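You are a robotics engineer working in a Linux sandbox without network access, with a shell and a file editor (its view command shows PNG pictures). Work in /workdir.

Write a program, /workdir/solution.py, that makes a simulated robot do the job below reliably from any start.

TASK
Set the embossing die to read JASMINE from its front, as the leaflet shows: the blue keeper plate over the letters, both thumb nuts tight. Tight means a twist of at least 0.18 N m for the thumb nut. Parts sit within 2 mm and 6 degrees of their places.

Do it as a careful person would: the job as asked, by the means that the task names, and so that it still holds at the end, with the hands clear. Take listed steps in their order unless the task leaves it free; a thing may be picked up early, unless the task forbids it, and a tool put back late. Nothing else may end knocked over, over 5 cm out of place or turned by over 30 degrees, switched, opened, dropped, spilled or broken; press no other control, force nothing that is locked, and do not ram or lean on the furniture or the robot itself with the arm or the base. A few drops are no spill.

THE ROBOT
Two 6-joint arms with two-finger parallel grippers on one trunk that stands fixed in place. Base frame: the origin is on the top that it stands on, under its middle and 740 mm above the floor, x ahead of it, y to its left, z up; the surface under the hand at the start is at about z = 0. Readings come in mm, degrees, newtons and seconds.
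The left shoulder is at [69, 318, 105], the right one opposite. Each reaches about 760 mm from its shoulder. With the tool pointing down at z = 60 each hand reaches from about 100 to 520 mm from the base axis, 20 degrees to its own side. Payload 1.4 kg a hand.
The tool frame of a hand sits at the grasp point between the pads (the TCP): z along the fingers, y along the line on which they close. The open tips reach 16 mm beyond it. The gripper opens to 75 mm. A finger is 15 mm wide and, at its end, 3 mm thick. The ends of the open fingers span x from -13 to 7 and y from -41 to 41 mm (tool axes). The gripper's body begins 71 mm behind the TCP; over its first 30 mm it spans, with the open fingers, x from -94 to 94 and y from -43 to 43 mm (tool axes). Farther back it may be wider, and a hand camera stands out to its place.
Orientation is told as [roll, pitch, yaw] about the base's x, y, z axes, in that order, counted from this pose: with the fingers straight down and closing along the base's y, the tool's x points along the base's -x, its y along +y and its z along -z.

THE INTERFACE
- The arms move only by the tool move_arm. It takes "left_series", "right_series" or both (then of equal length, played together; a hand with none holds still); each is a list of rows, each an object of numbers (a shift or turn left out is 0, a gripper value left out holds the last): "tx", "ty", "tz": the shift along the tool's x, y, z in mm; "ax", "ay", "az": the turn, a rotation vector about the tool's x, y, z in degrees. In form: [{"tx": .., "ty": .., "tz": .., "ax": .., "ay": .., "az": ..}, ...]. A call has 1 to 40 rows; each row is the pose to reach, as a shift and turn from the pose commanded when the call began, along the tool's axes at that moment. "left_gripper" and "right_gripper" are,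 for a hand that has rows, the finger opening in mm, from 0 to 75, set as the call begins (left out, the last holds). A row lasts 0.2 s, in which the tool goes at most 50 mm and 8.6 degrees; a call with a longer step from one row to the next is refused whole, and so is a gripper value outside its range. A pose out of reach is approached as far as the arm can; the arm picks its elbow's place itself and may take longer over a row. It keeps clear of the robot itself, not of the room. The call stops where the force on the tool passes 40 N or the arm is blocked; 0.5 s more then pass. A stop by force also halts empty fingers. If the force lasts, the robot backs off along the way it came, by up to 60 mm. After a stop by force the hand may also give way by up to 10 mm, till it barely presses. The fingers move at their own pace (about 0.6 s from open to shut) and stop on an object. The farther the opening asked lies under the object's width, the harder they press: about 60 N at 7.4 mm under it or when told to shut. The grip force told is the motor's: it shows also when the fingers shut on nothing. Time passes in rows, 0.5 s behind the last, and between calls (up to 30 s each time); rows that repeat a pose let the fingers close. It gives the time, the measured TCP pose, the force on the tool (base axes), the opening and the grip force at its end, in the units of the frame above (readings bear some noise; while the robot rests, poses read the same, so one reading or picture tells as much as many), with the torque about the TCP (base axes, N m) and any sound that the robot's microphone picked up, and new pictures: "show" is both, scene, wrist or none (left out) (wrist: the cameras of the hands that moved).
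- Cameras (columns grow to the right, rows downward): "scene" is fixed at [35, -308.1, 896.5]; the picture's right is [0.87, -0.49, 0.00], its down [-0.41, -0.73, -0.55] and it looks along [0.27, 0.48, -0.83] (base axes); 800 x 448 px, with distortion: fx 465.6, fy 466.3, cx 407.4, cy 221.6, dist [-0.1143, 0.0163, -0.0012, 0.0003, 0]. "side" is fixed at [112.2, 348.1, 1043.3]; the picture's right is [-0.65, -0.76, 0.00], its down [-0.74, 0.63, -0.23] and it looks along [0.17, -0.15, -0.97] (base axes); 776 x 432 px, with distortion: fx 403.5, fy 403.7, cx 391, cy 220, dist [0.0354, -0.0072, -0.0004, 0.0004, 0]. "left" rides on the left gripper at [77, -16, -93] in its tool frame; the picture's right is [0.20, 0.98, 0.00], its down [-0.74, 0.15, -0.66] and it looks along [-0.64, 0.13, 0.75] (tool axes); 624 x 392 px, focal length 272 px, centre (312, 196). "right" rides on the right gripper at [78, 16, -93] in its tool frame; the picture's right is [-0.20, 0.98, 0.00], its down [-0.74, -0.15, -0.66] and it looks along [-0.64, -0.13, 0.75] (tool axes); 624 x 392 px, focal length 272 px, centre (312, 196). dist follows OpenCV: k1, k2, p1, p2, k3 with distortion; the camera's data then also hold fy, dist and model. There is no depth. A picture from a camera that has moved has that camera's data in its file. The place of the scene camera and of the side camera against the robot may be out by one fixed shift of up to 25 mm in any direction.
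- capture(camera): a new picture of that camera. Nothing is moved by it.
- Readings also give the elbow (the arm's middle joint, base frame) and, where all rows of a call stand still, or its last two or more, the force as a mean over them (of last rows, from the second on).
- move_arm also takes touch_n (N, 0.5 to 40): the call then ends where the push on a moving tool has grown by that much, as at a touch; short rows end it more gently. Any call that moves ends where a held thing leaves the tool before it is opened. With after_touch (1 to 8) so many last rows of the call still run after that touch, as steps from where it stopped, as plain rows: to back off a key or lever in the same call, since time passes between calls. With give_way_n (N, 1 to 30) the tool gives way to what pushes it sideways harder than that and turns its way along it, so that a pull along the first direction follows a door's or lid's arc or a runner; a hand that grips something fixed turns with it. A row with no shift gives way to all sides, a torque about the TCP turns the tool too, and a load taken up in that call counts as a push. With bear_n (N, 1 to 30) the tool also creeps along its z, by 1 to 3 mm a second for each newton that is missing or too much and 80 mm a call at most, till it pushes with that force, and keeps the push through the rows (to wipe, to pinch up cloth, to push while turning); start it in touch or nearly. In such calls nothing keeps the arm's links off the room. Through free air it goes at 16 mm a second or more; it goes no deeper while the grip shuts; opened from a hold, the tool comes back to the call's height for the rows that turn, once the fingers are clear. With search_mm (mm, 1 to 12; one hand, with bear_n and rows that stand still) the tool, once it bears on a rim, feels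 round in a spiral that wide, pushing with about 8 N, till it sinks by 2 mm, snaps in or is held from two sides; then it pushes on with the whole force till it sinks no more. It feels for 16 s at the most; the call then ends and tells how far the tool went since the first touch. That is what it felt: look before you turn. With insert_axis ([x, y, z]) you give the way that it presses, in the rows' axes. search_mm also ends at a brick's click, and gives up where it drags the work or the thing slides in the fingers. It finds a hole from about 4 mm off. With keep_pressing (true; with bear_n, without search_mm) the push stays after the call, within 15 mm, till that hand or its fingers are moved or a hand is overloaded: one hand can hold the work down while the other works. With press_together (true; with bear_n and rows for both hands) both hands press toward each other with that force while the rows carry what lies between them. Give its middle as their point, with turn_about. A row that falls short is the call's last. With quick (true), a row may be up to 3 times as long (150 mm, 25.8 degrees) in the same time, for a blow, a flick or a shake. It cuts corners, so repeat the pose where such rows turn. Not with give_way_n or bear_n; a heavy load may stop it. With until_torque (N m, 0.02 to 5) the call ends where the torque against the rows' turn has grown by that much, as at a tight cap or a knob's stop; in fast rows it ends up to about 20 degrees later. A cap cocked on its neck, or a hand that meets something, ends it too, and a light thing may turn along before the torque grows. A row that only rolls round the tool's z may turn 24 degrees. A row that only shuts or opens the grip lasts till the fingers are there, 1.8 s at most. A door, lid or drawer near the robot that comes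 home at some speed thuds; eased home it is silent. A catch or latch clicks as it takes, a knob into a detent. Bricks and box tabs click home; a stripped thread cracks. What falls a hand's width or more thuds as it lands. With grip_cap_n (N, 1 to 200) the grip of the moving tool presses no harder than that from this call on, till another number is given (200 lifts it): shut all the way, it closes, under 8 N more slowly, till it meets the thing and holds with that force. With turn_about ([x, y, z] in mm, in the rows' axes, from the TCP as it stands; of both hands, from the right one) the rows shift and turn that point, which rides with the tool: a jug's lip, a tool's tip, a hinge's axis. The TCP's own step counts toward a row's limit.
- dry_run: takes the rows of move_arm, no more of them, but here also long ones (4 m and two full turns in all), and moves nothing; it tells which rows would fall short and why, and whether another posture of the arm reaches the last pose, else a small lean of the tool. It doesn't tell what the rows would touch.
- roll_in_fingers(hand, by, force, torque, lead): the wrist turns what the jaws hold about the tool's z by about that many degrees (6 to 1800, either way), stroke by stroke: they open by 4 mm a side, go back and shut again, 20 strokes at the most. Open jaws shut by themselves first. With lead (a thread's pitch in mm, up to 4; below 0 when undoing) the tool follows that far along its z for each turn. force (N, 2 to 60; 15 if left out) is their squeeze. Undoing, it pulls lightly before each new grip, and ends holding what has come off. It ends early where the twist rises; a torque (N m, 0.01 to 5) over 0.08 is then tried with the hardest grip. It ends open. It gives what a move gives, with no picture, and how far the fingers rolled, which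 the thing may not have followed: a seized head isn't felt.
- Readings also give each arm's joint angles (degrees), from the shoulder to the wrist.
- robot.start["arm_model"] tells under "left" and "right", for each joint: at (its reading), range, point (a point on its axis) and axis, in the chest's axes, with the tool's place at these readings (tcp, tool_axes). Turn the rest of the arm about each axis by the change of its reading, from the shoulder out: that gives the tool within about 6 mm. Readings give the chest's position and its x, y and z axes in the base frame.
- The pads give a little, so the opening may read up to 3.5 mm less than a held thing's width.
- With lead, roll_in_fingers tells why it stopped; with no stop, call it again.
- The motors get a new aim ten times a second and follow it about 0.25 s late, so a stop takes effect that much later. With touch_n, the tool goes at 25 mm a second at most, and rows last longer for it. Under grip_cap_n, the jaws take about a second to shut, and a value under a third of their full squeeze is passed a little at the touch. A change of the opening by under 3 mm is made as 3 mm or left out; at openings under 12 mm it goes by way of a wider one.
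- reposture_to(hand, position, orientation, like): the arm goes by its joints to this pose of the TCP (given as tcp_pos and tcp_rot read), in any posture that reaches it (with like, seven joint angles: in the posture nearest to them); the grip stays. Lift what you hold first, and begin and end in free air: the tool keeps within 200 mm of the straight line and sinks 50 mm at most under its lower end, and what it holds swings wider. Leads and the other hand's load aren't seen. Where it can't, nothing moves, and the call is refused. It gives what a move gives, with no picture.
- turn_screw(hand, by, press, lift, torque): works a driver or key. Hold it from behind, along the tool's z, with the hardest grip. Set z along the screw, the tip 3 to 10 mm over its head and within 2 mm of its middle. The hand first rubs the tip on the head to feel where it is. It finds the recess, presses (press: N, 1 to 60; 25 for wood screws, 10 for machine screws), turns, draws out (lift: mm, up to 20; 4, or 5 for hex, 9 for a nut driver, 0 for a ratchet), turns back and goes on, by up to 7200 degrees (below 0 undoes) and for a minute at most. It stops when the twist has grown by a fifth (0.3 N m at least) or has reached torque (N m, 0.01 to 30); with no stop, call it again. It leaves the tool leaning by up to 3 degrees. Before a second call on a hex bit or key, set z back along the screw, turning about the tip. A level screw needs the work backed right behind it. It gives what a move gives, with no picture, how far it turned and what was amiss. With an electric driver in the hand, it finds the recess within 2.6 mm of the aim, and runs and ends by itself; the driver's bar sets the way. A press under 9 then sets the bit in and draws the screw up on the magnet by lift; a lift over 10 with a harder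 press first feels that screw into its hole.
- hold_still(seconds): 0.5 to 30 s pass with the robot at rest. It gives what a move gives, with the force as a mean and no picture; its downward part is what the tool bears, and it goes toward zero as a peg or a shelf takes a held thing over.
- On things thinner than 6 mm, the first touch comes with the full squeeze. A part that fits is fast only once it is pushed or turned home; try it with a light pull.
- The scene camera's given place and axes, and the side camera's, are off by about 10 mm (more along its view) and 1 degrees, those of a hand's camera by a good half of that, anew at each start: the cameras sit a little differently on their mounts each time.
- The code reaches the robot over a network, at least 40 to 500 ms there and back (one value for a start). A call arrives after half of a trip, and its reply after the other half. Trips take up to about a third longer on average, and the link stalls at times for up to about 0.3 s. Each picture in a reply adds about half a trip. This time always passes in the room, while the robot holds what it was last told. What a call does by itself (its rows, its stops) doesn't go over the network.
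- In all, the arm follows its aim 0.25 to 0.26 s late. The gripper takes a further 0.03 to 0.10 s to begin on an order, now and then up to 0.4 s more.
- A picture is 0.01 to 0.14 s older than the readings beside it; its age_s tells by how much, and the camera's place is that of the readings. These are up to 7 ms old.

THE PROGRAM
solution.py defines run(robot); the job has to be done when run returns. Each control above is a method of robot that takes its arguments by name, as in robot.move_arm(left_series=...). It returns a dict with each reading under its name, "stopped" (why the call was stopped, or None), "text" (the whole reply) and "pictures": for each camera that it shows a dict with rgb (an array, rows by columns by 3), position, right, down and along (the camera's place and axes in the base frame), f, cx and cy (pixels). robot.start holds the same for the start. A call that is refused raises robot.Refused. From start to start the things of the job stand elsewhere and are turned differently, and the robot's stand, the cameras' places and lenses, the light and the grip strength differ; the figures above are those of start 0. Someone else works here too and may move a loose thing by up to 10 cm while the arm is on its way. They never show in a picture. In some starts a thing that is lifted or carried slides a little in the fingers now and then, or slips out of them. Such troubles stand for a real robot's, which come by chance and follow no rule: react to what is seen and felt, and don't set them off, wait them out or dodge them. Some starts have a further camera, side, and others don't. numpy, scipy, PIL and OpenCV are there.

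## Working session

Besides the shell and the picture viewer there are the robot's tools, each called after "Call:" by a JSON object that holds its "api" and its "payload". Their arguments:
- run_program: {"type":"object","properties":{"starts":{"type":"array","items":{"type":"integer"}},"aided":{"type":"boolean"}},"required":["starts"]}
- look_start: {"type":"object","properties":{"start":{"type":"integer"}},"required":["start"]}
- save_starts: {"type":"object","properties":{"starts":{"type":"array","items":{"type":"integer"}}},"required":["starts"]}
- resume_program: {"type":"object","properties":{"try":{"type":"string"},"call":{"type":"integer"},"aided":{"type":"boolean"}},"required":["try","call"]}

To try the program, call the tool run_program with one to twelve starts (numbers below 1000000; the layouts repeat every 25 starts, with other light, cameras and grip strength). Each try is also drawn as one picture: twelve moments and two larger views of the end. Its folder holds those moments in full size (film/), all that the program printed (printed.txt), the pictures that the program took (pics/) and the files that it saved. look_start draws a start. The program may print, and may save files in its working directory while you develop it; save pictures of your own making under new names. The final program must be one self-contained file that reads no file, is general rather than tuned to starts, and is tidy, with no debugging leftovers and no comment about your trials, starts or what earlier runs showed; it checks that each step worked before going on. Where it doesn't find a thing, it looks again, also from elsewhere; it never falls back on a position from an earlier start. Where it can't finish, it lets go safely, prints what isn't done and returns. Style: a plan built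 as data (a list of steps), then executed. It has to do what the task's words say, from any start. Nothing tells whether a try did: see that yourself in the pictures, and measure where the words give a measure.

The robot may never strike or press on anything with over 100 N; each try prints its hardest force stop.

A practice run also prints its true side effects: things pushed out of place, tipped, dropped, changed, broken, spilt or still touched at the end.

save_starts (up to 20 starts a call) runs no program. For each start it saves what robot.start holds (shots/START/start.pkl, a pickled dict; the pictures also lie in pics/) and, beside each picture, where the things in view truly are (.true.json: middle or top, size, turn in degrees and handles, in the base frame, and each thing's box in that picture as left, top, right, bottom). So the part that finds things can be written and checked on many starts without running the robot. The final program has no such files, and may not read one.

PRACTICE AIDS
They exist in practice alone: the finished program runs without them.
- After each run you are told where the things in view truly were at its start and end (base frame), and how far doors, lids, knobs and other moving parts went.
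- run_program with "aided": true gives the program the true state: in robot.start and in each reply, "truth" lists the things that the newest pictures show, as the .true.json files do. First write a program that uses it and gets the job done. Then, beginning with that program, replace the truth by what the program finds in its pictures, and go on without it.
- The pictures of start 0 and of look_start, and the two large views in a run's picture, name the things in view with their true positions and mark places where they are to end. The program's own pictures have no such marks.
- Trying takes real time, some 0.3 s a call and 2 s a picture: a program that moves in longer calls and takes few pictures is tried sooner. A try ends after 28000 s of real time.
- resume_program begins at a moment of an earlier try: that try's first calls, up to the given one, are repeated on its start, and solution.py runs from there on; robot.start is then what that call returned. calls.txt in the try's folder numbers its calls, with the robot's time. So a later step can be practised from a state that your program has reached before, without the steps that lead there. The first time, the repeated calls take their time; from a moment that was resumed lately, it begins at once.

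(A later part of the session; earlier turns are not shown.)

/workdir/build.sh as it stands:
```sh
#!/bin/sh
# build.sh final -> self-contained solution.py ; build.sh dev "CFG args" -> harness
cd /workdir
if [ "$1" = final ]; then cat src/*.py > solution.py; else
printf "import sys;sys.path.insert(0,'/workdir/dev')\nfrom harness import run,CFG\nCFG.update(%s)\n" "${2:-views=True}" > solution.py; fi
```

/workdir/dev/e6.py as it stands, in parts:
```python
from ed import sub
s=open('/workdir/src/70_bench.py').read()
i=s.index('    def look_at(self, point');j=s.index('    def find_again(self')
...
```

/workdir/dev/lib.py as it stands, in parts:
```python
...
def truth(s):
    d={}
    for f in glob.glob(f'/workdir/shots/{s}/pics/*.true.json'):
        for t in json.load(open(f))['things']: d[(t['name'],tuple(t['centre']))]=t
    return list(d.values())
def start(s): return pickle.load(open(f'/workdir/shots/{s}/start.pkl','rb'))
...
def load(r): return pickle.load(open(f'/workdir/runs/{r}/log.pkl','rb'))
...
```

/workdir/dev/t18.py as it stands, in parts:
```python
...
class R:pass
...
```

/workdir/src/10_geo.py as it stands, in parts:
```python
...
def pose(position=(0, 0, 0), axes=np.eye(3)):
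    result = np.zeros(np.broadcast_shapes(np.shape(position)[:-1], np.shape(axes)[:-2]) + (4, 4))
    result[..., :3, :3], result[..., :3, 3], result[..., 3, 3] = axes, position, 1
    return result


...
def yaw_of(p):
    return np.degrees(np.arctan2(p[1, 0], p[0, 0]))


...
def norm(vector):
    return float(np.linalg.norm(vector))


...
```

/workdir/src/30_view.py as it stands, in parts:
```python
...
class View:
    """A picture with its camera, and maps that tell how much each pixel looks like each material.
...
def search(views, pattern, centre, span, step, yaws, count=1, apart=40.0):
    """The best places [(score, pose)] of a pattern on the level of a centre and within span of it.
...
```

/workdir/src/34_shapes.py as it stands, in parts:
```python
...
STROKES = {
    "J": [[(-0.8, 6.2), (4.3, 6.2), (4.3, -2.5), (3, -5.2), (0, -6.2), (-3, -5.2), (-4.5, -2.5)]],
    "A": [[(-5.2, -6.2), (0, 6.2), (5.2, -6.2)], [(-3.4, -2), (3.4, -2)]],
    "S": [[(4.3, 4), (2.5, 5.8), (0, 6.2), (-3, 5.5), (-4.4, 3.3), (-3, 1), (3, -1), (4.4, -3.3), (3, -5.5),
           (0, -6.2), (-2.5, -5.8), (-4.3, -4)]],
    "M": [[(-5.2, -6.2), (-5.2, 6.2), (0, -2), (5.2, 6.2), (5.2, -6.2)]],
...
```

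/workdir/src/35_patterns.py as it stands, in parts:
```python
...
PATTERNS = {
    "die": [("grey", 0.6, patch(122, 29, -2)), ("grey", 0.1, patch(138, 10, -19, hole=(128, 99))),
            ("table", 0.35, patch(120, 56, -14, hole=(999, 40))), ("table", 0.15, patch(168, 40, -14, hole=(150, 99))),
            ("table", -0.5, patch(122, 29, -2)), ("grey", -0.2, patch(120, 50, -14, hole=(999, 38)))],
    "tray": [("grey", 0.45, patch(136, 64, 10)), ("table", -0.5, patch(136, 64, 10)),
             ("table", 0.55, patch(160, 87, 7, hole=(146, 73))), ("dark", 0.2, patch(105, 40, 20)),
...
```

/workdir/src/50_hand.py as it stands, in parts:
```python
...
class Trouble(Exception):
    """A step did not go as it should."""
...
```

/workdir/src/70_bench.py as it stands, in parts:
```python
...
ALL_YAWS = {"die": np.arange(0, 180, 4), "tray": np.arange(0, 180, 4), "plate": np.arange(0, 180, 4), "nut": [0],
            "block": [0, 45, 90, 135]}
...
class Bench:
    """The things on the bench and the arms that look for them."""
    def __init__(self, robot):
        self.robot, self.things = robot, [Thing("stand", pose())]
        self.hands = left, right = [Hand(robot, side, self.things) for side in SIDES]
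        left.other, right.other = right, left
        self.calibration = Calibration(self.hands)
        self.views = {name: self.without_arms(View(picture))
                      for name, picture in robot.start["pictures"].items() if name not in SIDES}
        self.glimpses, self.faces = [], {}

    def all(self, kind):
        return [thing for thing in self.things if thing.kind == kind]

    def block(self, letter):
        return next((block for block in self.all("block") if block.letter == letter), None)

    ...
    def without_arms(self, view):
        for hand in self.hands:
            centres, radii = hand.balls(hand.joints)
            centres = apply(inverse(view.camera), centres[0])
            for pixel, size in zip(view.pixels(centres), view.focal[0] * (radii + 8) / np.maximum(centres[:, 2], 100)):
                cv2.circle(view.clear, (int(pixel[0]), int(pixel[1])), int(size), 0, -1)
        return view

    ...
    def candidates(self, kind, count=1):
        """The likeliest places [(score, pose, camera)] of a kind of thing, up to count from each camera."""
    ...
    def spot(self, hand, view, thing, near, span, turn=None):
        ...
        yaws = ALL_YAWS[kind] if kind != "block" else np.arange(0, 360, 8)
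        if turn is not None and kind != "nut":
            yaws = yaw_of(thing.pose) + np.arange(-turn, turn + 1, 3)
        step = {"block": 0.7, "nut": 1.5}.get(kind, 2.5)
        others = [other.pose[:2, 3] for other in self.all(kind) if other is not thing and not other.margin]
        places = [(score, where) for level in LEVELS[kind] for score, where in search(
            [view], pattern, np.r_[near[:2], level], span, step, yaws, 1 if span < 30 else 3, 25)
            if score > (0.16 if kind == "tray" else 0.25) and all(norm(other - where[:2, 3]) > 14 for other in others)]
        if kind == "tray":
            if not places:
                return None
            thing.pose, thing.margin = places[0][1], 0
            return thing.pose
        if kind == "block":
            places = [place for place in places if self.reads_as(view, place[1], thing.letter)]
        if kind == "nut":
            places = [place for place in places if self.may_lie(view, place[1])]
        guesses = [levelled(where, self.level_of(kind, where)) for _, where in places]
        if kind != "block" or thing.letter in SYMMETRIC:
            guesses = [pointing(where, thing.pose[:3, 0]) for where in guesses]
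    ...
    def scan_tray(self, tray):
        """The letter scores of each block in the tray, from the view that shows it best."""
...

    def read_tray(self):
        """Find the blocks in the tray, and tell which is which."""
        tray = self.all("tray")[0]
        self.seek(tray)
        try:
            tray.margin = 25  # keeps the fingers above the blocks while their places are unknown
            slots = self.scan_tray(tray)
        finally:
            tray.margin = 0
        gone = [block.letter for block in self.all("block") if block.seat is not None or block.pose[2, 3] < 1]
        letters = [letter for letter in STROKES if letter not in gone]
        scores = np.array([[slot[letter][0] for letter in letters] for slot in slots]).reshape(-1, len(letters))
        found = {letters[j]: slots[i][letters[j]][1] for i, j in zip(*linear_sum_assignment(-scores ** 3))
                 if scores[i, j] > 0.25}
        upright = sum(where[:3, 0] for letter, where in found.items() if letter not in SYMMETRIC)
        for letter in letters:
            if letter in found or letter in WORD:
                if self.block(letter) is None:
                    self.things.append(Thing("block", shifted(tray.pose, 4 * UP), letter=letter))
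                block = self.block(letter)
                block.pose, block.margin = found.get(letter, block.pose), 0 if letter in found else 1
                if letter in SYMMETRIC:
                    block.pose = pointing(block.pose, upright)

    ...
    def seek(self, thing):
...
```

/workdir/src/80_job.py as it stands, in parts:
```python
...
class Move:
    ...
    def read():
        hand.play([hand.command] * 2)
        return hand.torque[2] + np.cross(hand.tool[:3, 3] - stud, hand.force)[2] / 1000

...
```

```bash
cd /workdir; cat src/30_view.py src/35_patterns.py; ls -ld --time-style=full-iso runs/069* runs/070*; cat dev/lib.py | head -60; cat dev/t88.py; sed -n 60,95p runs/070_start121/calls.txt | cut -c1-110; grep -n "misses" src/*.py; nproc
```

```text
# ---------------------------------------------------------------- pictures

def ramp(values, low, high):
    return np.clip((values - low) / (high - low), 0, 1).astype(np.float32)


class View:
    """A picture with its camera, and maps that tell how much each pixel looks like each material.
    Its softened copy has glare as a fourth colour."""

    def __init__(self, picture, camera=None):
        self.rgb = np.asarray(picture["rgb"], np.float32)
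        self.focal = np.array([picture["f"], picture.get("fy", picture["f"])], float)
        self.centre = np.array([picture["cx"], picture["cy"]], float) - 0.5
        self.dist = np.resize(np.r_[np.ravel(picture.get("dist", [])), np.zeros(5)], 5)
        told = pose(picture["position"], np.array([picture[k] for k in ("right", "down", "along")]).T)
        self.camera = told if camera is None else camera
        self.clear = np.ones(self.rgb.shape[:2], np.float32)
        self.soft = cv2.GaussianBlur(np.dstack([self.rgb, 100 * ramp(self.rgb[..., 0], 232, 255)]), (0, 0), 0.7)
        self.maps = {}

    def pixels(self, points):
        """Pixels of points that are given in the camera's own axes."""
        depth = np.maximum(points[..., 2], 1e-3)
        x, y = points[..., 0] / depth, points[..., 1] / depth
        if self.dist.any():
            k1, k2, p1, p2, k3 = self.dist
            r = np.minimum(x * x + y * y, 2.0)
            gain = 1 + r * (k1 + r * (k2 + r * k3))
            x, y = x * gain + 2 * p1 * x * y + p2 * (r + 2 * x * x), y * gain + p1 * (r + 2 * y * y) + 2 * p2 * x * y
        return np.clip(np.stack([x, y], -1) * self.focal + self.centre, -1e4, 1e4)

    def project(self, points):
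        return self.pixels(apply(inverse(self.camera), points))

    def strike(self, pixels):
        """Leave out the part of the picture that these pixels span."""
        cv2.fillConvexPoly(self.clear, cv2.convexHull(np.rint(pixels).astype(np.int32)), 0)
        self.maps = {}

    @staticmethod
    def sample(image, pixels):
        pixels = np.asarray(pixels, np.float32)
        table = pixels if pixels.ndim == 3 else pixels.reshape(1, -1, 2)
        values = cv2.remap(image, table, None, cv2.INTER_LINEAR)
        return values if pixels.ndim == 3 else values[0]

    def looks(self, material, points):
        return self.sample(self.map(material), self.project(points))

    def shows(self, points, around):
        """Which points are in view together with the level square round them."""
        return np.min([self.looks("clear", points + step) for step in grid(*[(-around, around)] * 2, 0)], 0) > 0.5

    def map(self, material):
        if not self.maps:
            self.sort_colours()
        return self.clear if material == "clear" else self.maps[material]

    def sort_colours(self):
        """Colours count against that of the green top, which cancels the camera's cast."""
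        log = cv2.GaussianBlur(np.log(self.soft + 10), (0, 0), 0.6)
        red, blue, light = log[..., 0] - log[..., 1], log[..., 2] - log[..., 1], log[..., 1]
        green = -(red + blue) / 2
        lit = (light > np.percentile(light, 35)) & (np.abs(red - blue) < 0.25) & (green < 0.2)
        top = lit & (green > np.percentile(green[lit], 90) - 0.035)
        red, blue, light = red - np.median(red[top]), blue - np.median(blue[top]), light - np.median(light[top])
        table = 1 - ramp(np.hypot(red, blue), 0.045, 0.11)
        yellow = ramp(red - blue, 0.06, 0.2) * ramp(light, -1.8, -1.3)
        brightest = cv2.dilate(np.where(yellow > 0.5, np.minimum(light, -0.1), -2).astype(np.float32), np.ones((9, 9)))
        glare = self.soft[..., 3] / 100 * ramp(light, 0.05, 0.15)
        thin = ramp(cv2.morphologyEx(light, cv2.MORPH_TOPHAT, np.ones((13, 13))), 0.2, 0.45)
        plain = (1 - table) * (1 - ramp(np.hypot(red - 0.09, blue - 0.12), 0.14, 0.25))
        golden = ramp(-blue, 0.3, 0.6) * ramp(-red - 0.45 * blue, -0.25, -0.1) * ramp(red, 0, 0.1)
        maps = {"table": table,
                "grey": plain * ramp(blue - red, -0.04, 0.0) * ramp(light, -1.25, -0.85),
                "paper": plain * ramp(red - blue, -0.03, 0.02) * ramp(light, -0.6, -0.25) - 0.35,
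                "blue": ramp(blue - red, 0.35, 0.7),
                "brass": np.maximum(glare, golden),
                "red": ramp(red + np.minimum(blue, 0), 0.2, 0.45),
                "dark": 1 - ramp(light, -1.15, -0.6),
                "ink": np.maximum(yellow * ramp(light - brightest, -0.7, -0.2), glare * thin)}
        self.maps = {name: (values * self.clear).astype(np.float32) for name, values in maps.items()}


def search(views, pattern, centre, span, step, yaws, count=1, apart=40.0):
    """The best places [(score, pose)] of a pattern on the level of a centre and within span of it.
    A pattern is a list of (material, weight, points at one height)."""
    reach = int(max(np.linalg.norm(points[:, :2], axis=1).max() for _, _, points in pattern) / step) + 2
    half = np.ceil(np.broadcast_to(span, 2) / step).astype(int)
    xs, ys = (centre[k] + step * np.arange(-half[k] - reach, half[k] + reach + 1) for k in (0, 1))
    cells = np.stack(np.meshgrid(xs, ys, centre[2:], indexing="ij"), -1)[:, :, 0]
    layers = [sum(view.looks(material, cells + points[0, 2] * UP) for view in views) for material, _, points in pattern]
    best = np.full(tuple(2 * half + 1), -np.inf)
    best_yaw = np.zeros_like(best)
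    for yaw in yaws:
        score = 0
        for layer, (_, weight, points) in zip(layers, pattern):
            kernel = np.zeros((2 * reach + 1,) * 2, np.float32)
            at = np.rint(points @ rot((0, 0, yaw)).T / step).astype(int) + reach
            np.add.at(kernel, (at[:, 0], at[:, 1]), weight / len(points))
            score = score + cv2.matchTemplate(layer, kernel, cv2.TM_CCORR)
        best_yaw[score > best] = yaw
        best = np.maximum(best, score)
    xs, ys = xs[reach:-reach], ys[reach:-reach]
    found = []
    for _ in range(count):
        i, j = np.unravel_index(np.argmax(best), best.shape)
        found.append((float(best[i, j]), flat(xs[i], ys[j], centre[2], best_yaw[i, j])))
        best[np.hypot(xs[:, None] - xs[i], ys[None] - ys[j]) < apart] = -np.inf
    return found


def patch(half_x, half_y, z, hole=(0, 0), step=3.0):
    """Points that fill a level rectangle, but for one in its middle."""
    points = grid(*(np.linspace(-h, h, int(2 * h / step) + 1) if h else [0] for h in (half_x, half_y)), z)
    return points[(np.abs(points[:, 0]) >= hole[0]) | (np.abs(points[:, 1]) >= hole[1])]


def ring(inner, outer, z):
    points = patch(outer, outer, z, step=1.5)
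    radius = np.linalg.norm(points[:, :2], axis=1)
    return points[(radius >= inner) & (radius <= outer)]


# ---------------------------------------------------------------- how the things look from afar

def leaflet_line(z, x0, x1):
    """Points across the leaning leaflet at one height, on both sides of its middle."""
    xs = np.arange(x0, x1, 6.0)
    return grid(np.r_[-xs, xs], [(z - 133) * 0.49], z)


def letter_pattern(letter):
    points = patch(7, 8, LETTER_TOP, step=0.7)
    distance = stroke_distance(letter, points)
    return [("ink", 1, points[distance < 1]), ("ink", -1, points[distance > 2])]


PATTERNS = {
    "die": [("grey", 0.6, patch(122, 29, -2)), ("grey", 0.1, patch(138, 10, -19, hole=(128, 99))),
            ("table", 0.35, patch(120, 56, -14, hole=(999, 40))), ("table", 0.15, patch(168, 40, -14, hole=(150, 99))),
            ("table", -0.5, patch(122, 29, -2)), ("grey", -0.2, patch(120, 50, -14, hole=(999, 38)))],
    "tray": [("grey", 0.45, patch(136, 64, 10)), ("table", -0.5, patch(136, 64, 10)),
             ("table", 0.55, patch(160, 87, 7, hole=(146, 73))), ("dark", 0.2, patch(105, 40, 20)),
             ("clear", -0.55, patch(150, 78, 8))],
    "plate": [("blue", 0.8, patch(122, 22, 8, hole=(74, 12))), ("blue", -0.3, patch(66, 4, 6)),
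              ("blue", -0.6, patch(142, 44, 6, hole=(130, 31))), ("table", 0.2, patch(142, 48, -4, hole=(132, 36)))],
    "nut": [("brass", 0.7, ring(4, 12, 14)), ("brass", -0.7, ring(24, 32, 10)), ("table", 0.3, ring(24, 36, 10))],
    "block": [("dark", 0.8, patch(7, 8, 24, step=1.5)), ("ink", 1, patch(5, 6, LETTER_TOP, step=1.5)),
              ("dark", -0.6, ring(24, 30, 14)), ("ink", -1, ring(11, 16, LETTER_TOP))],
    "fallen block": [("dark", 1, ring(0, 9, 0)), ("dark", -1, ring(24, 32, 0))],
    "fallen nut": [("brass", 1, ring(0, 9, 0)), ("brass", -1, ring(24, 32, 0))],
    "leaflet": [("paper", 0.2, leaflet_line(z, 0, 205)) for z in (8, 70, 135, 200, 259)]
               + [("paper", -0.1, leaflet_line(z, 218, 250)) for z in (40, 135, 230)]
               + [("paper", -0.25, leaflet_line(282, 0, 205)), ("table", 0.25, leaflet_line(-14, 0, 205))],
    **{letter: letter_pattern(letter) for letter in STROKES},
}
LEVELS = {"die": (DIE_TOP,), "tray": (0,), "plate": (14, 0), "nut": (0,), "block": (2,), "leaflet": (0,)}


drwxr-xr-x 4 agent agent 4096 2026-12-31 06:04:22.198815388 +0000 runs/069_start117
drwxr-xr-x 4 agent agent 4096 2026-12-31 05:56:01.946794288 +0000 runs/069_start118
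drwxr-xr-x 4 agent agent 4096 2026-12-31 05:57:50.186798853 +0000 runs/069_start122
drwxr-xr-x 4 agent agent 4096 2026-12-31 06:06:38.910821154 +0000 runs/069_start127
drwxr-xr-x 4 agent agent 4096 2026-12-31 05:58:37.586800853 +0000 runs/069_start144
drwxr-xr-x 4 agent agent 4096 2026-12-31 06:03:51.014814073 +0000 runs/069_start151
drwxr-xr-x 4 agent agent 4096 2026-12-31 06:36:37.578897019 +0000 runs/070_start121
drwxr-xr-x 4 agent agent 4096 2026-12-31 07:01:26.630959825 +0000 runs/070_start130
drwxr-xr-x 4 agent agent 4096 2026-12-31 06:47:18.334924045 +0000 runs/070_start131
drwxr-xr-x 4 agent agent 4096 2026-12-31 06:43:09.166913535 +0000 runs/070_start134
drwxr-xr-x 4 agent agent 4096 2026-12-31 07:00:20.478957034 +0000 runs/070_start135
drwxr-xr-x 4 agent agent 4096 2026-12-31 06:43:56.758915543 +0000 runs/070_start141
import glob,pickle,json,sys,time
for _f in sorted(glob.glob('/workdir/src/*.py')): exec(compile(open(_f).read(),_f,'exec'))
np.set_printoptions(precision=2,suppress=True,linewidth=170)
def truth(s):
    d={}
    for f in glob.glob(f'/workdir/shots/{s}/pics/*.true.json'):
        for t in json.load(open(f))['things']: d[(t['name'],tuple(t['centre']))]=t
    return list(d.values())
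def start(s): return pickle.load(open(f'/workdir/shots/{s}/start.pkl','rb'))
def rpy(r): return Rotation.from_euler('xyz',r,degrees=True).as_matrix()@TOOL_DOWN
def tcp(res,h): return pose(res[h+'_tcp_pos'],rpy(res[h+'_tcp_rot']))
def nominal(h):
    s=1 if h=='left' else -1
    R=np.array([[0.2036*s,0.979,0],[-0.7388,0.1536*s,-0.6563],[-0.6425,0.1338*s,0.7545]]).T
    return pose((77.5,-16*s,-92.8),Rotation.from_matrix(R).as_matrix())
def load(r): return pickle.load(open(f'/workdir/runs/{r}/log.pkl','rb'))
def draw(v,items,sc=1.5,gam=.7,box=None):
    x0,y0,x1,y1=box or (0,0,v.rgb.shape[1],v.rgb.shape[0])
    im=v.rgb*(.6+.4*v.clear[...,None])
    im=(255*(cv2.resize(im[y0:y1,x0:x1,::-1],None,fx=sc,fy=sc,interpolation=cv2.INTER_CUBIC).clip(0,255)/255)**gam).astype(np.uint8)
    for k,(shape,P) in enumerate(items):
        S=shape(apply(inverse(P),v.camera[:3,3]),v)
        for u in v.project(apply(P,S[:,:3])): 
            u=np.rint(((u-(x0,y0))+.5)*sc-.5).astype(int)
            if 0<=u[0]<im.shape[1]-1 and 0<=u[1]<im.shape[0]-1: im[u[1]:u[1]+1+(sc>=2),u[0]:u[0]+1+(sc>=2)]=[(0,0,255),(0,255,0),(255,0,255)][k%3]
    return im
def sheet(ims,cols,name='/workdir/dev/m.png'):
    h=max(i.shape[0] for i in ims);w=max(i.shape[1] for i in ims)
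    ims=[np.pad(i,((0,h-i.shape[0]),(0,w-i.shape[1]),(0,0))) for i in ims]
    while len(ims)%cols:ims.append(ims[0]*0)
    cv2.imwrite(name,np.vstack([np.hstack(ims[i:i+cols]) for i in range(0,len(ims),cols)]))
def plot(series,xr,yr,size=(260,200),title=''):
    im=np.full((size[1],size[0],3),255,np.uint8);f=lambda x,y:(int((x-xr[0])/(xr[1]-xr[0])*size[0]),int((yr[1]-y)/(yr[1]-yr[0])*size[1]))
    cv2.line(im,f(xr[0],0),f(xr[1],0),(180,)*3);cv2.line(im,f(0,yr[0]),f(0,yr[1]),(180,)*3);cv2.rectangle(im,(0,0),(size[0]-1,size[1]-1),(0,0,0))
    for k,(xs,ys) in enumerate(series):
        for x,y in zip(xs,ys):cv2.circle(im,f(x,y),2,[(255,0,0),(0,0,255),(0,150,0),(0,0,0)][k%4],-1)
    cv2.putText(im,title,(3,12),0,.4,(0,0,0));return im

def wrap(a,p=360.):return (a+p/2)%p-p/2
from t18 import *
import json
def pic(f):
    d=json.load(open(f+'.json'));d=d.get('camera',d) if isinstance(d.get('camera'),dict) else d
    d['rgb']=cv2.imread(f+'.png')[...,::-1];return d
r=R();r.start=start(21);b=Bench(r)
for h in b.hands:h.joints=np.array((-50,-18,108,65,90,0.))
D='/workdir/runs/070_start121/pics/'
b.views={n:b.without_arms(View(pic(D+f))) for n,f in (('scene','006_scene'),('side','007_side'))}
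for kind in ('die','tray','plate'):print(kind,[(round(s,2),w[:2,3].round().tolist(),n,round(b.inland(w[None,:3,3])[0])) for s,w,n in b.candidates(kind,3)])
60 154.7 s move_arm
61 155.5 s move_arm
62 157.8 s move_arm
63 158.7 s move_arm
64 168.1 s move_arm
65 168.9 s move_arm
66 172.9 s move_arm
67 173.7 s move_arm
68 183.5 s move_arm
69 184.3 s move_arm
70 185.6 s move_arm
71 186.4 s move_arm
72 189.8 s move_arm
73 190.7 s move_arm
74 196.8 s move_arm
75 197.6 s move_arm
76 200.2 s move_arm
77 201.0 s move_arm
78 215.1 s move_arm
79 217.1 s move_arm
80 217.9 s move_arm
81 219.9 s move_arm
82 220.8 s move_arm
83 223.4 s move_arm
84 224.2 s move_arm
85 235.9 s move_arm
86 236.8 s move_arm
87 237.9 s move_arm
88 238.7 s move_arm
89 244.8 s move_arm
90 245.6 s move_arm
91 259.7 s move_arm
92 263.5 s move_arm
93 264.3 s move_arm
94 277.6 s move_arm
95 281.1 s move_arm
src/32_edges.py:127:            misses, slopes = [], []
src/32_edges.py:131:                misses.append(((targets - at) * across).sum(1))
src/32_edges.py:135:            misses, slopes = np.concatenate(misses), np.vstack(slopes)
src/32_edges.py:136:            straying = (1 + (misses / (0.1 + 0.22 * reach)) ** 2) ** 1.5
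src/32_edges.py:139:            step = np.linalg.solve(information + prior, slopes.T @ (trust * misses) + prior @ gap(where, guess))
src/32_edges.py:141:        agree = (np.abs(misses) < 0.8) & (weights > 0.1)
src/40_room.py:38:        self.misses = []  # the hands, and their poses, that have failed to take it
src/50_hand.py:344:    def misses(self, errors, dies):
src/50_hand.py:359:            misses = self.misses(states[:, :-3].reshape(len(states), 2, -1),
src/50_hand.py:361:            trust = np.repeat(1 / (1 + (misses[0] ** 2).sum(1) / (12 if turn else 400)), 6)
src/50_hand.py:362:            slopes = (misses[1:] - misses[0]).reshape(len(state), -1) * 100
src/50_hand.py:364:                                            prior * (mean - state) - slopes @ (trust * misses[0].ravel()))
src/70_bench.py:138:                def misses(step):
src/70_bench.py:141:                view.camera = moved(told, least_squares(misses, np.zeros(6), loss="soft_l1").x)
src/80_job.py:29:    failed = sum(np.exp(-np.linalg.norm(gap(tools, tool), axis=1) / 20) for by, tool in thing.misses if by is hand)
src/80_job.py:279:    thing.misses.append((hand, expected @ grasp))
src/80_job.py:299:    thing.misses.clear()
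2
```

```bash
cd /workdir; cat > /tmp/fix.py <<'EOF'
p='/workdir/src/70_bench.py'
s=open(p).read()
old=s[s.index('    def read_tray(self):'):s.index('        upright = sum(where[:3, 0]')]
new='''    def letters_in(self, tray, letters):
        """The poses of those letters that show in the tray."""
        try:
            tray.margin = 25  # keeps the fingers above the blocks while their places are unknown
            slots = self.scan_tray(tray)
        finally:
            tray.margin = 0
        scores = np.array([[slot[letter][0] for letter in letters] for slot in slots]).reshape(-1, len(letters))
        return {letters[j]: slots[i][letters[j]][1] for i, j in zip(*linear_sum_assignment(-scores ** 3))
                if scores[i, j] > 0.25}

    def find_letters(self, letters):
        """Find the tray and these letters in it. A place that shows hardly any of them is not the tray."""
        tray = self.all("tray")[0]
        self.mistaken = []
        for _ in range(5):
            lead = tray.pose
            self.seek(tray)
            found = self.letters_in(tray, letters)
            if 3 * len(found) >= len(letters):
                return found
            self.mistaken.append(tray.pose[:2, 3])
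            tried, tray.margin = self.mistaken + [lead[:2, 3]], 50
            tray.pose = next((where for _, where, _ in self.candidates("tray", 6)
                              if all(norm(place - where[:2, 3]) > 70 for place in tried)), lead)
        raise Trouble("the letters are nowhere to be seen")

    def read_tray(self):
        """Find the blocks in the tray, and tell which is which."""
        gone = [block.letter for block in self.all("block") if block.seat is not None or block.pose[2, 3] < 1]
        letters = [letter for letter in STROKES if letter not in gone]
        tray, found = self.all("tray")[0], self.find_letters(letters)
'''
s=s.replace(old,new)
s=s.replace('''        self.glimpses, self.faces = [], {}
''','''        self.glimpses, self.faces = [], {}
        self.mistaken = []  # places that looked like the tray and were not
''')
s=s.replace('''        if kind == "tray":
            if not places:
''','''        if kind == "tray":
            places = [place for place in places if all(norm(other - place[1][:2, 3]) > 40 for other in self.mistaken)]
            if not places:
''')
open(p,'w').write(s)
EOF
python3 /tmp/fix.py; awk 'length>120' src/*.py; grep -n "^STROKES" -A14 src/*.py | cut -c1-60 | head -20
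cat > dev/t89.py <<'EOF'
from t18 import *
import json
def pic(f):
    d=json.load(open(f+'.json'));d=d.get('camera',d) if isinstance(d.get('camera'),dict) else d
    d['rgb']=cv2.imread(f+'.png')[...,::-1];return d
r=R();r.start=start(21);b=Bench(r)
D='/workdir/runs/070_start121/pics/'
for h in b.hands:h.joints=np.array((-50,-18,108,65,90,0.))
b.views={n:b.without_arms(View(pic(D+f))) for n,f in (('scene','006_scene'),('side','007_side'))}
print([(round(s,2),w[:2,3].round().tolist(),round(yaw_of(w)),n) for s,w,n in b.candidates('tray',6)])
for f in sorted(glob.glob(D+'0[67]*.png')):
    v=View(pic(f[:-4]))
    print(f[-14:],[(round(s,2),w[:2,3].round().tolist(),round(yaw_of(w))) for s,w in search([v],PATTERNS['tray'],np.r_[125,525,0.],150,2.5,ALL_YAWS['tray'],3,25)])
print([ (t['name'],t['centre'],t.get('turn')) for t in truth(21)])
EOF
cd dev; timeout 120 python3 t89.py
```

```text
src/34_shapes.py:53:STROKES = {
src/34_shapes.py-54-    "J": [[(-0.8, 6.2), (4.3, 6.2), (4.3
src/34_shapes.py-55-    "A": [[(-5.2, -6.2), (0, 6.2), (5.2,
src/34_shapes.py-56-    "S": [[(4.3, 4), (2.5, 5.8), (0, 6.2
src/34_shapes.py-57-           (0, -6.2), (-2.5, -5.8), (-4.
src/34_shapes.py-58-    "M": [[(-5.2, -6.2), (-5.2, 6.2), (0
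src/34_shapes.py-59-    "I": [[(-2.6, 6.2), (2.6, 6.2)], [(0
src/34_shapes.py-60-    "N": [[(-4.6, -6.2), (-4.6, 6.2), (4
src/34_shapes.py-61-    "E": [[(4.3, 6.2), (-4.5, 6.2), (-4.
src/34_shapes.py-62-    "T": [[(-5, 6.2), (5, 6.2)], [(0, 6.
src/34_shapes.py-63-    "O": [[(5.2 * np.cos(a), 6.2 * np.si
src/34_shapes.py-64-    "L": [[(-4, 6.2), (-4, -6.2), (4.3, 
src/34_shapes.py-65-}
src/34_shapes.py-66-
src/34_shapes.py-67-
[(0.24, [125.0, 525.0], 76, 'scene'), (0.24, [325.0, 620.0], 72, 'scene'), (0.23, [330.0, 590.0], 72, 'side'), (0.22, [135.0, 565.0], 76, 'scene'), (0.21, [130.0, 605.0], 88, 'scene'), (0.19, [130.0, 645.0], 88, 'scene'), (0.19, [235.0, 675.0], 52, 'side'), (0.18, [240.0, 565.0], 144, 'side'), (0.17, [115.0, 485.0], 76, 'scene'), (0.16, [190.0, -295.0], 124, 'side'), (0.16, [160.0, -250.0], 124, 'side'), (0.16, [130.0, -205.0], 124, 'side')]
/060_right.png [(0.13, [-25.0, 505.0], 108), (0.11, [-20.0, 480.0], 108), (0.11, [-25.0, 530.0], 108)]
/063_right.png [(-0.08, [268.0, 675.0], 4), (-0.09, [275.0, 650.0], 100), (-0.12, [275.0, 625.0], 100)]
s/067_left.png [(0.16, [-20.0, 650.0], 84), (0.16, [-25.0, 610.0], 84), (0.16, [-18.0, 675.0], 84)]
s/070_left.png [(0.11, [-20.0, 375.0], 152), (0.09, [5.0, 375.0], 148), (0.06, [-25.0, 400.0], 144)]
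s/072_left.png [(0.17, [48.0, 420.0], 152), (0.16, [25.0, 432.0], 152), (0.15, [70.0, 408.0], 152)]
s/074_left.png [(0.16, [40.0, 425.0], 152), (0.15, [18.0, 438.0], 152), (0.15, [62.0, 412.0], 152)]
s/077_left.png [(0.09, [275.0, 388.0], 144), (0.04, [252.0, 375.0], 132), (0.03, [275.0, 412.0], 124)]
s/079_left.png [(0.08, [275.0, 405.0], 76), (0.08, [195.0, 378.0], 64), (0.07, [225.0, 490.0], 160)]
[('letter j block', [280.0, 487.0, 19.0], None), ('letter a block', [297.0, 532.0, 19.0], None), ('letter s block', [333.0, 468.0, 19.0], None), ('letter m block', [382.0, 603.0, 19.0], None), ('letter i block', [349.0, 513.0, 19.0], None), ('letter n block', [345.0, 667.0, 19.0], None), ('letter e block', [329.0, 622.0, 19.0], None), ('keeper plate', [437.0, 22.0, 18.0], None), ('thumb nut', [230.0, 42.0, 9.0], None), ('thumb nut', [221.0, -52.0, 9.0], None), ('letter o block', [313.0, 577.0, 19.0], None), ('letter tray', [339.0, 568.0, 7.0], None), ('letter l block', [365.0, 558.0, 19.0], None), ('letter t block', [398.0, 649.0, 19.0], None), ('plate rest', [437.0, 22.0, 7.0], None)]
```

```bash
cd /workdir; ./build.sh final; python3 -c "import solution; print('ok')"; python3 -m pyflakes solution.py 2>/dev/null | head; diff <(cat dev/src_v4/*.py) solution.py; mkdir -p dev/src_v5 && cp src/*.py dev/src_v5/
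```

```text
ok
1420a1421
>         self.mistaken = []  # places that looked like the tray and were not
1567a1569
>             places = [place for place in places if all(norm(other - place[1][:2, 3]) > 40 for other in self.mistaken)]
1662,1665c1664,1665
<     def read_tray(self):
<         """Find the blocks in the tray, and tell which is which."""
<         tray = self.all("tray")[0]
<         self.seek(tray)
---
>     def letters_in(self, tray, letters):
>         """The poses of those letters that show in the tray."""
1670a1671,1692
>         scores = np.array([[slot[letter][0] for letter in letters] for slot in slots]).reshape(-1, len(letters))
>         return {letters[j]: slots[i][letters[j]][1] for i, j in zip(*linear_sum_assignment(-scores ** 3))
>                 if scores[i, j] > 0.25}
> 
>     def find_letters(self, letters):
>         """Find the tray and these letters in it. A place that shows hardly any of them is not the tray."""
>         tray = self.all("tray")[0]
>         self.mistaken = []
>         for _ in range(5):
>             lead = tray.pose
>             self.seek(tray)
>             found = self.letters_in(tray, letters)
>             if 3 * len(found) >= len(letters):
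>                 return found
>             self.mistaken.append(tray.pose[:2, 3])
>             tried, tray.margin = self.mistaken + [lead[:2, 3]], 50
>             tray.pose = next((where for _, where, _ in self.candidates("tray", 6)
>                               if all(norm(place - where[:2, 3]) > 70 for place in tried)), lead)
>         raise Trouble("the letters are nowhere to be seen")
> 
>     def read_tray(self):
>         """Find the blocks in the tray, and tell which is which."""
1673,1675c1695
<         scores = np.array([[slot[letter][0] for letter in letters] for slot in slots]).reshape(-1, len(letters))
<         found = {letters[j]: slots[i][letters[j]][1] for i, j in zip(*linear_sum_assignment(-scores ** 3))
<                  if scores[i, j] > 0.25}
---
>         tray, found = self.all("tray")[0], self.find_letters(letters)
```

Call:
{"api": "run_program", "payload": {"starts": [121,146,171]}}

```text
start 121: the program ran to its end; ended at 1436 s after 574 calls; force stops 0; side effects: none; picture: runs/071_start121/film.png
truly, at the start (base frame, mm): letter j block middle [280.0, 487.0, 19.0], turned -110.0 degrees; letter a block middle [297.0, 532.0, 19.0], turned -110.0 degrees; letter s block middle [333.0, 468.0, 19.0], turned -110.0 degrees; letter m block middle [382.0, 603.0, 19.0], turned -110.0 degrees; letter i block middle [349.0, 513.0, 19.0], turned -110.0 degrees; letter n block middle [345.0, 667.0, 19.0], turned -110.0 degrees; letter e block middle [329.0, 622.0, 19.0], turned -110.0 degrees; keeper plate middle [437.0, 22.0, 18.0], turned -59.0 degrees; thumb nut middle [230.0, 42.0, 9.0], turned 125.0 degrees; thumb nut middle [221.0, -52.0, 9.0], turned -119.0 degrees; letter o block middle [313.0, 577.0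, 19.0], turned -110.0 degrees; letter tray middle [339.0, 568.0, 7.0], turned -110.0 degrees; letter l block middle [365.0, 558.0, 19.0], turned -110.0 degrees; letter t block middle [398.0, 649.0, 19.0], turned -110.0 degrees; plate rest middle [437.0, 22.0, 7.0], turned -59.0 degrees
truly, at the end (base frame, mm): letter j block middle [310.0, 290.0, 29.0], turned -90.0 degrees; letter a block middle [310.0, 270.0, 29.0], turned -90.0 degrees; letter s block middle [310.0, 250.0, 29.0], turned -90.0 degrees; letter m block middle [310.0, 230.0, 29.0], turned -89.0 degrees; letter i block middle [310.0, 210.0, 29.0], turned -90.0 degrees; letter n block middle [310.0, 190.0, 29.0], turned -90.0 degrees; letter e block middle [310.0, 170.0, 29.0], turned -90.0 degrees; keeper plate middle [310.0, 229.0, 28.0], turned -90.0 degrees; thumb nut middle [310.0, 336.0, 41.0], turned 172.0 degrees; thumb nut middle [310.0, 124.0, 41.0], turned -104.0 degrees; letter o block middle [313.0, 577.0, 19.0], turned -110.0 degrees; inner lid middle [270.0, -800.0, 8.0], turned -90.0 degrees; letter tray middle [339.0, 568.0, 7.0], turned -110.0 degrees; letter l block middle [365.0, 558.0, 19.0], turned -110.0 degrees
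done: find the die and its front
done: find the letters, the plate and the nuts
done: fetch the far parts
done: set the letter E
done: set the letter N
done: set the letter I
done: set the letter M
done: set the letter S
done: set the letter A
done: set the letter J
done: check the word
done: lay the keeper plate
the nut bears a twist of 0.44 N m
done: fasten nut 1
the nut bears a twist of 0.37 N m
done: fasten nut 2
done: clear the hands

start 146: the program ran to its end; ended at 2028 s after 702 calls; force stops 0; side effects: none; picture: runs/071_start146/film.png
truly, at the start (base frame, mm): letter j block middle [280.0, 487.0, 19.0], turned -110.0 degrees; letter a block middle [297.0, 532.0, 19.0], turned -110.0 degrees; letter s block middle [333.0, 468.0, 19.0], turned -110.0 degrees; letter m block middle [382.0, 603.0, 19.0], turned -110.0 degrees; letter i block middle [349.0, 513.0, 19.0], turned -110.0 degrees; letter n block middle [345.0, 667.0, 19.0], turned -110.0 degrees; letter e block middle [329.0, 622.0, 19.0], turned -110.0 degrees; keeper plate middle [437.0, 22.0, 18.0], turned -59.0 degrees; thumb nut middle [230.0, 42.0, 9.0], turned 125.0 degrees; thumb nut middle [221.0, -52.0, 9.0], turned -119.0 degrees; letter o block middle [313.0, 577.0, 19.0], turned -110.0 degrees; letter tray middle [339.0, 568.0, 7.0], turned -110.0 degrees; letter l block middle [365.0, 558.0, 19.0], turned -110.0 degrees; letter t block middle [398.0, 649.0, 19.0], turned -110.0 degrees; plate rest middle [437.0, 22.0, 7.0], turned -59.0 degrees
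truly, at the end (base frame, mm): letter j block middle [310.0, 290.0, 29.0], turned -91.0 degrees; letter a block middle [310.0, 270.0, 29.0], turned -91.0 degrees; letter s block middle [310.0, 250.0, 29.0], turned -90.0 degrees; letter m block middle [310.0, 230.0, 29.0], turned -90.0 degrees; letter i block middle [310.0, 210.0, 29.0], turned -90.0 degrees; letter n block middle [310.0, 190.0, 29.0], turned -90.0 degrees; letter e block middle [310.0, 170.0, 29.0], turned -90.0 degrees; keeper plate middle [310.0, 230.0, 28.0], turned -90.0 degrees; thumb nut middle [310.0, 336.0, 41.0], turned 160.0 degrees; thumb nut middle [310.0, 124.0, 41.0], turned -105.0 degrees; letter o block middle [313.0, 577.0, 19.0], turned -110.0 degrees; inner lid middle [270.0, -800.0, 8.0], turned -90.0 degrees; letter tray middle [339.0, 568.0, 7.0], turned -110.0 degrees; letter l block middle [365.0, 558.0, 19.0], turned -110.0 degrees
done: find the die and its front
done: find the letters, the plate and the nuts
done: fetch the far parts
done: set the letter E
done: set the letter N
done: set the letter I
done: set the letter M
done: set the letter S
done: set the letter A
trouble with 'set the letter J': the left arm was stopped: stopped in row 9 (left hand): the held thing left the tool; the commanded pose is now the measured one
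done: set the letter J
done: check the word
trouble with 'lay the keeper plate': the left arm was stopped: stopped in row 7 (left hand): the held thing left the tool; the commanded pose is now the measured one
trouble with 'lay the keeper plate': the left arm was stopped: stopped in row 4 (left hand): the held thing left the tool; the commanded pose is now the measured one
trouble with 'lay the keeper plate': the plate is out of reach
trouble with 'lay the keeper plate': the plate is out of reach
done: lay the keeper plate
the nut bears a twist of 0.37 N m
done: fasten nut 1
the nut bears a twist of 0.34 N m
done: fasten nut 2
done: clear the hands

start 171: the program ran to its end; ended at 1451 s after 586 calls; force stops 0; side effects: none; picture: runs/071_start171/film.png
truly, at the start (base frame, mm): letter j block middle [280.0, 487.0, 19.0], turned -110.0 degrees; letter a block middle [297.0, 532.0, 19.0], turned -110.0 degrees; letter s block middle [333.0, 468.0, 19.0], turned -110.0 degrees; letter m block middle [382.0, 603.0, 19.0], turned -110.0 degrees; letter i block middle [349.0, 513.0, 19.0], turned -110.0 degrees; letter n block middle [345.0, 667.0, 19.0], turned -110.0 degrees; letter e block middle [329.0, 622.0, 19.0], turned -110.0 degrees; keeper plate middle [437.0, 22.0, 18.0], turned -59.0 degrees; thumb nut middle [230.0, 42.0, 9.0], turned 125.0 degrees; thumb nut middle [221.0, -52.0, 9.0], turned -119.0 degrees; letter o block middle [313.0, 577.0, 19.0], turned -110.0 degrees; letter tray middle [339.0, 568.0, 7.0], turned -110.0 degrees; letter l block middle [365.0, 558.0, 19.0], turned -110.0 degrees; letter t block middle [398.0, 649.0, 19.0], turned -110.0 degrees; plate rest middle [437.0, 22.0, 7.0], turned -59.0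 degrees
truly, at the end (base frame, mm): letter j block middle [310.0, 290.0, 29.0], turned -90.0 degrees; letter a block middle [310.0, 270.0, 29.0], turned -91.0 degrees; letter s block middle [310.0, 250.0, 29.0], turned -91.0 degrees; letter m block middle [310.0, 230.0, 29.0], turned -90.0 degrees; letter i block middle [310.0, 210.0, 29.0], turned -90.0 degrees; letter n block middle [310.0, 190.0, 29.0], turned -90.0 degrees; letter e block middle [310.0, 170.0, 29.0], turned -90.0 degrees; keeper plate middle [310.0, 230.0, 28.0], turned -90.0 degrees; thumb nut middle [310.0, 336.0, 41.0], turned 157.0 degrees; thumb nut middle [310.0, 124.0, 41.0], turned -105.0 degrees; letter o block middle [313.0, 577.0, 19.0], turned -110.0 degrees; letter tray middle [339.0, 568.0, 7.0], turned -110.0 degrees; letter l block middle [365.0, 558.0, 19.0], turned -110.0 degrees
done: find the die and its front
done: find the letters, the plate and the nuts
done: fetch the far parts
done: set the letter E
done: set the letter N
done: set the letter I
done: set the letter M
done: set the letter S
done: set the letter A
done: set the letter J
done: check the word
done: lay the keeper plate
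the nut bears a twist of 0.46 N m
done: fasten nut 1
the nut bears a twist of 0.40 N m
done: fasten nut 2
done: clear the hands
```

```bash
cd /workdir; cmp <(cat dev/src_v5/*.py) solution.py && echo same_as_v5; cat dev/ends.py; ls -ld --time-style=full-iso runs/071*; python3 dev/ends.py 071
```

```text
same_as_v5
import cv2,glob,sys,os
sys.path.insert(0,'/workdir/dev')
if os.path.exists('/workdir/dev/m.png'):os.remove('/workdir/dev/m.png')
from lib import sheet
ims=[]
for d in sorted(glob.glob(f'/workdir/runs/{sys.argv[1]}_*')):
    fs=sorted(glob.glob(d+'/film/*'))
    for f in (fs[0],fs[-1]):
        im=cv2.imread(f);im=cv2.resize(im,(500,int(500*im.shape[0]/im.shape[1])),interpolation=cv2.INTER_AREA);cv2.putText(im,d[-3:]+' '+f.split('/')[-1][3:-4],(4,14),0,.5,(0,255,255),1);ims.append(im)
sheet(ims,4)
drwxr-xr-x 4 agent agent 4096 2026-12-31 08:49:34.659233479 +0000 runs/071_start121
drwxr-xr-x 4 agent agent 4096 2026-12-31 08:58:07.967255129 +0000 runs/071_start146
drwxr-xr-x 4 agent agent 4096 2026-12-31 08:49:11.971232522 +0000 runs/071_start171
```

View /workdir/runs/071_start146/film.png

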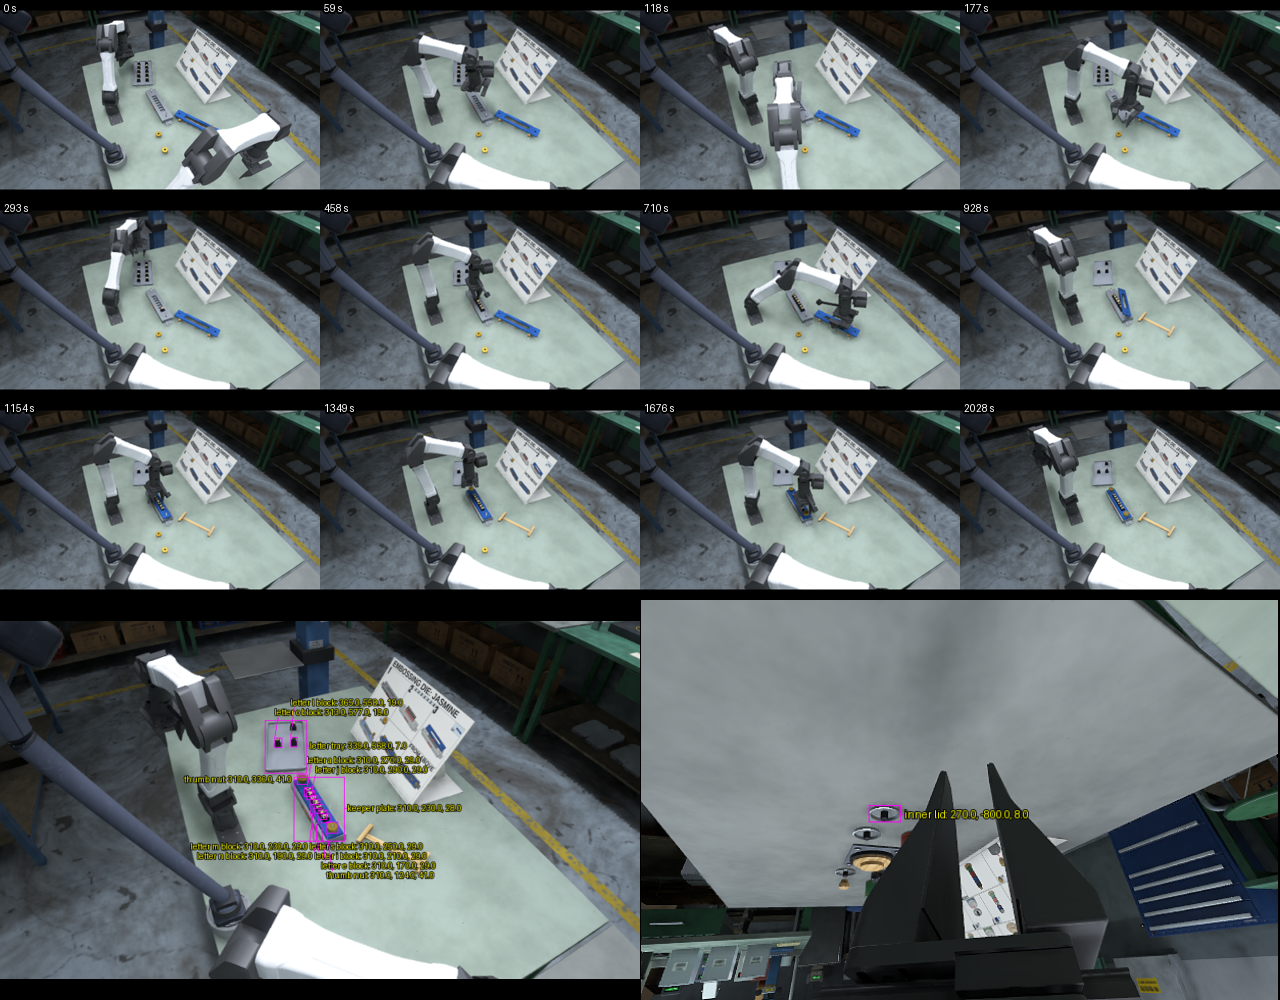

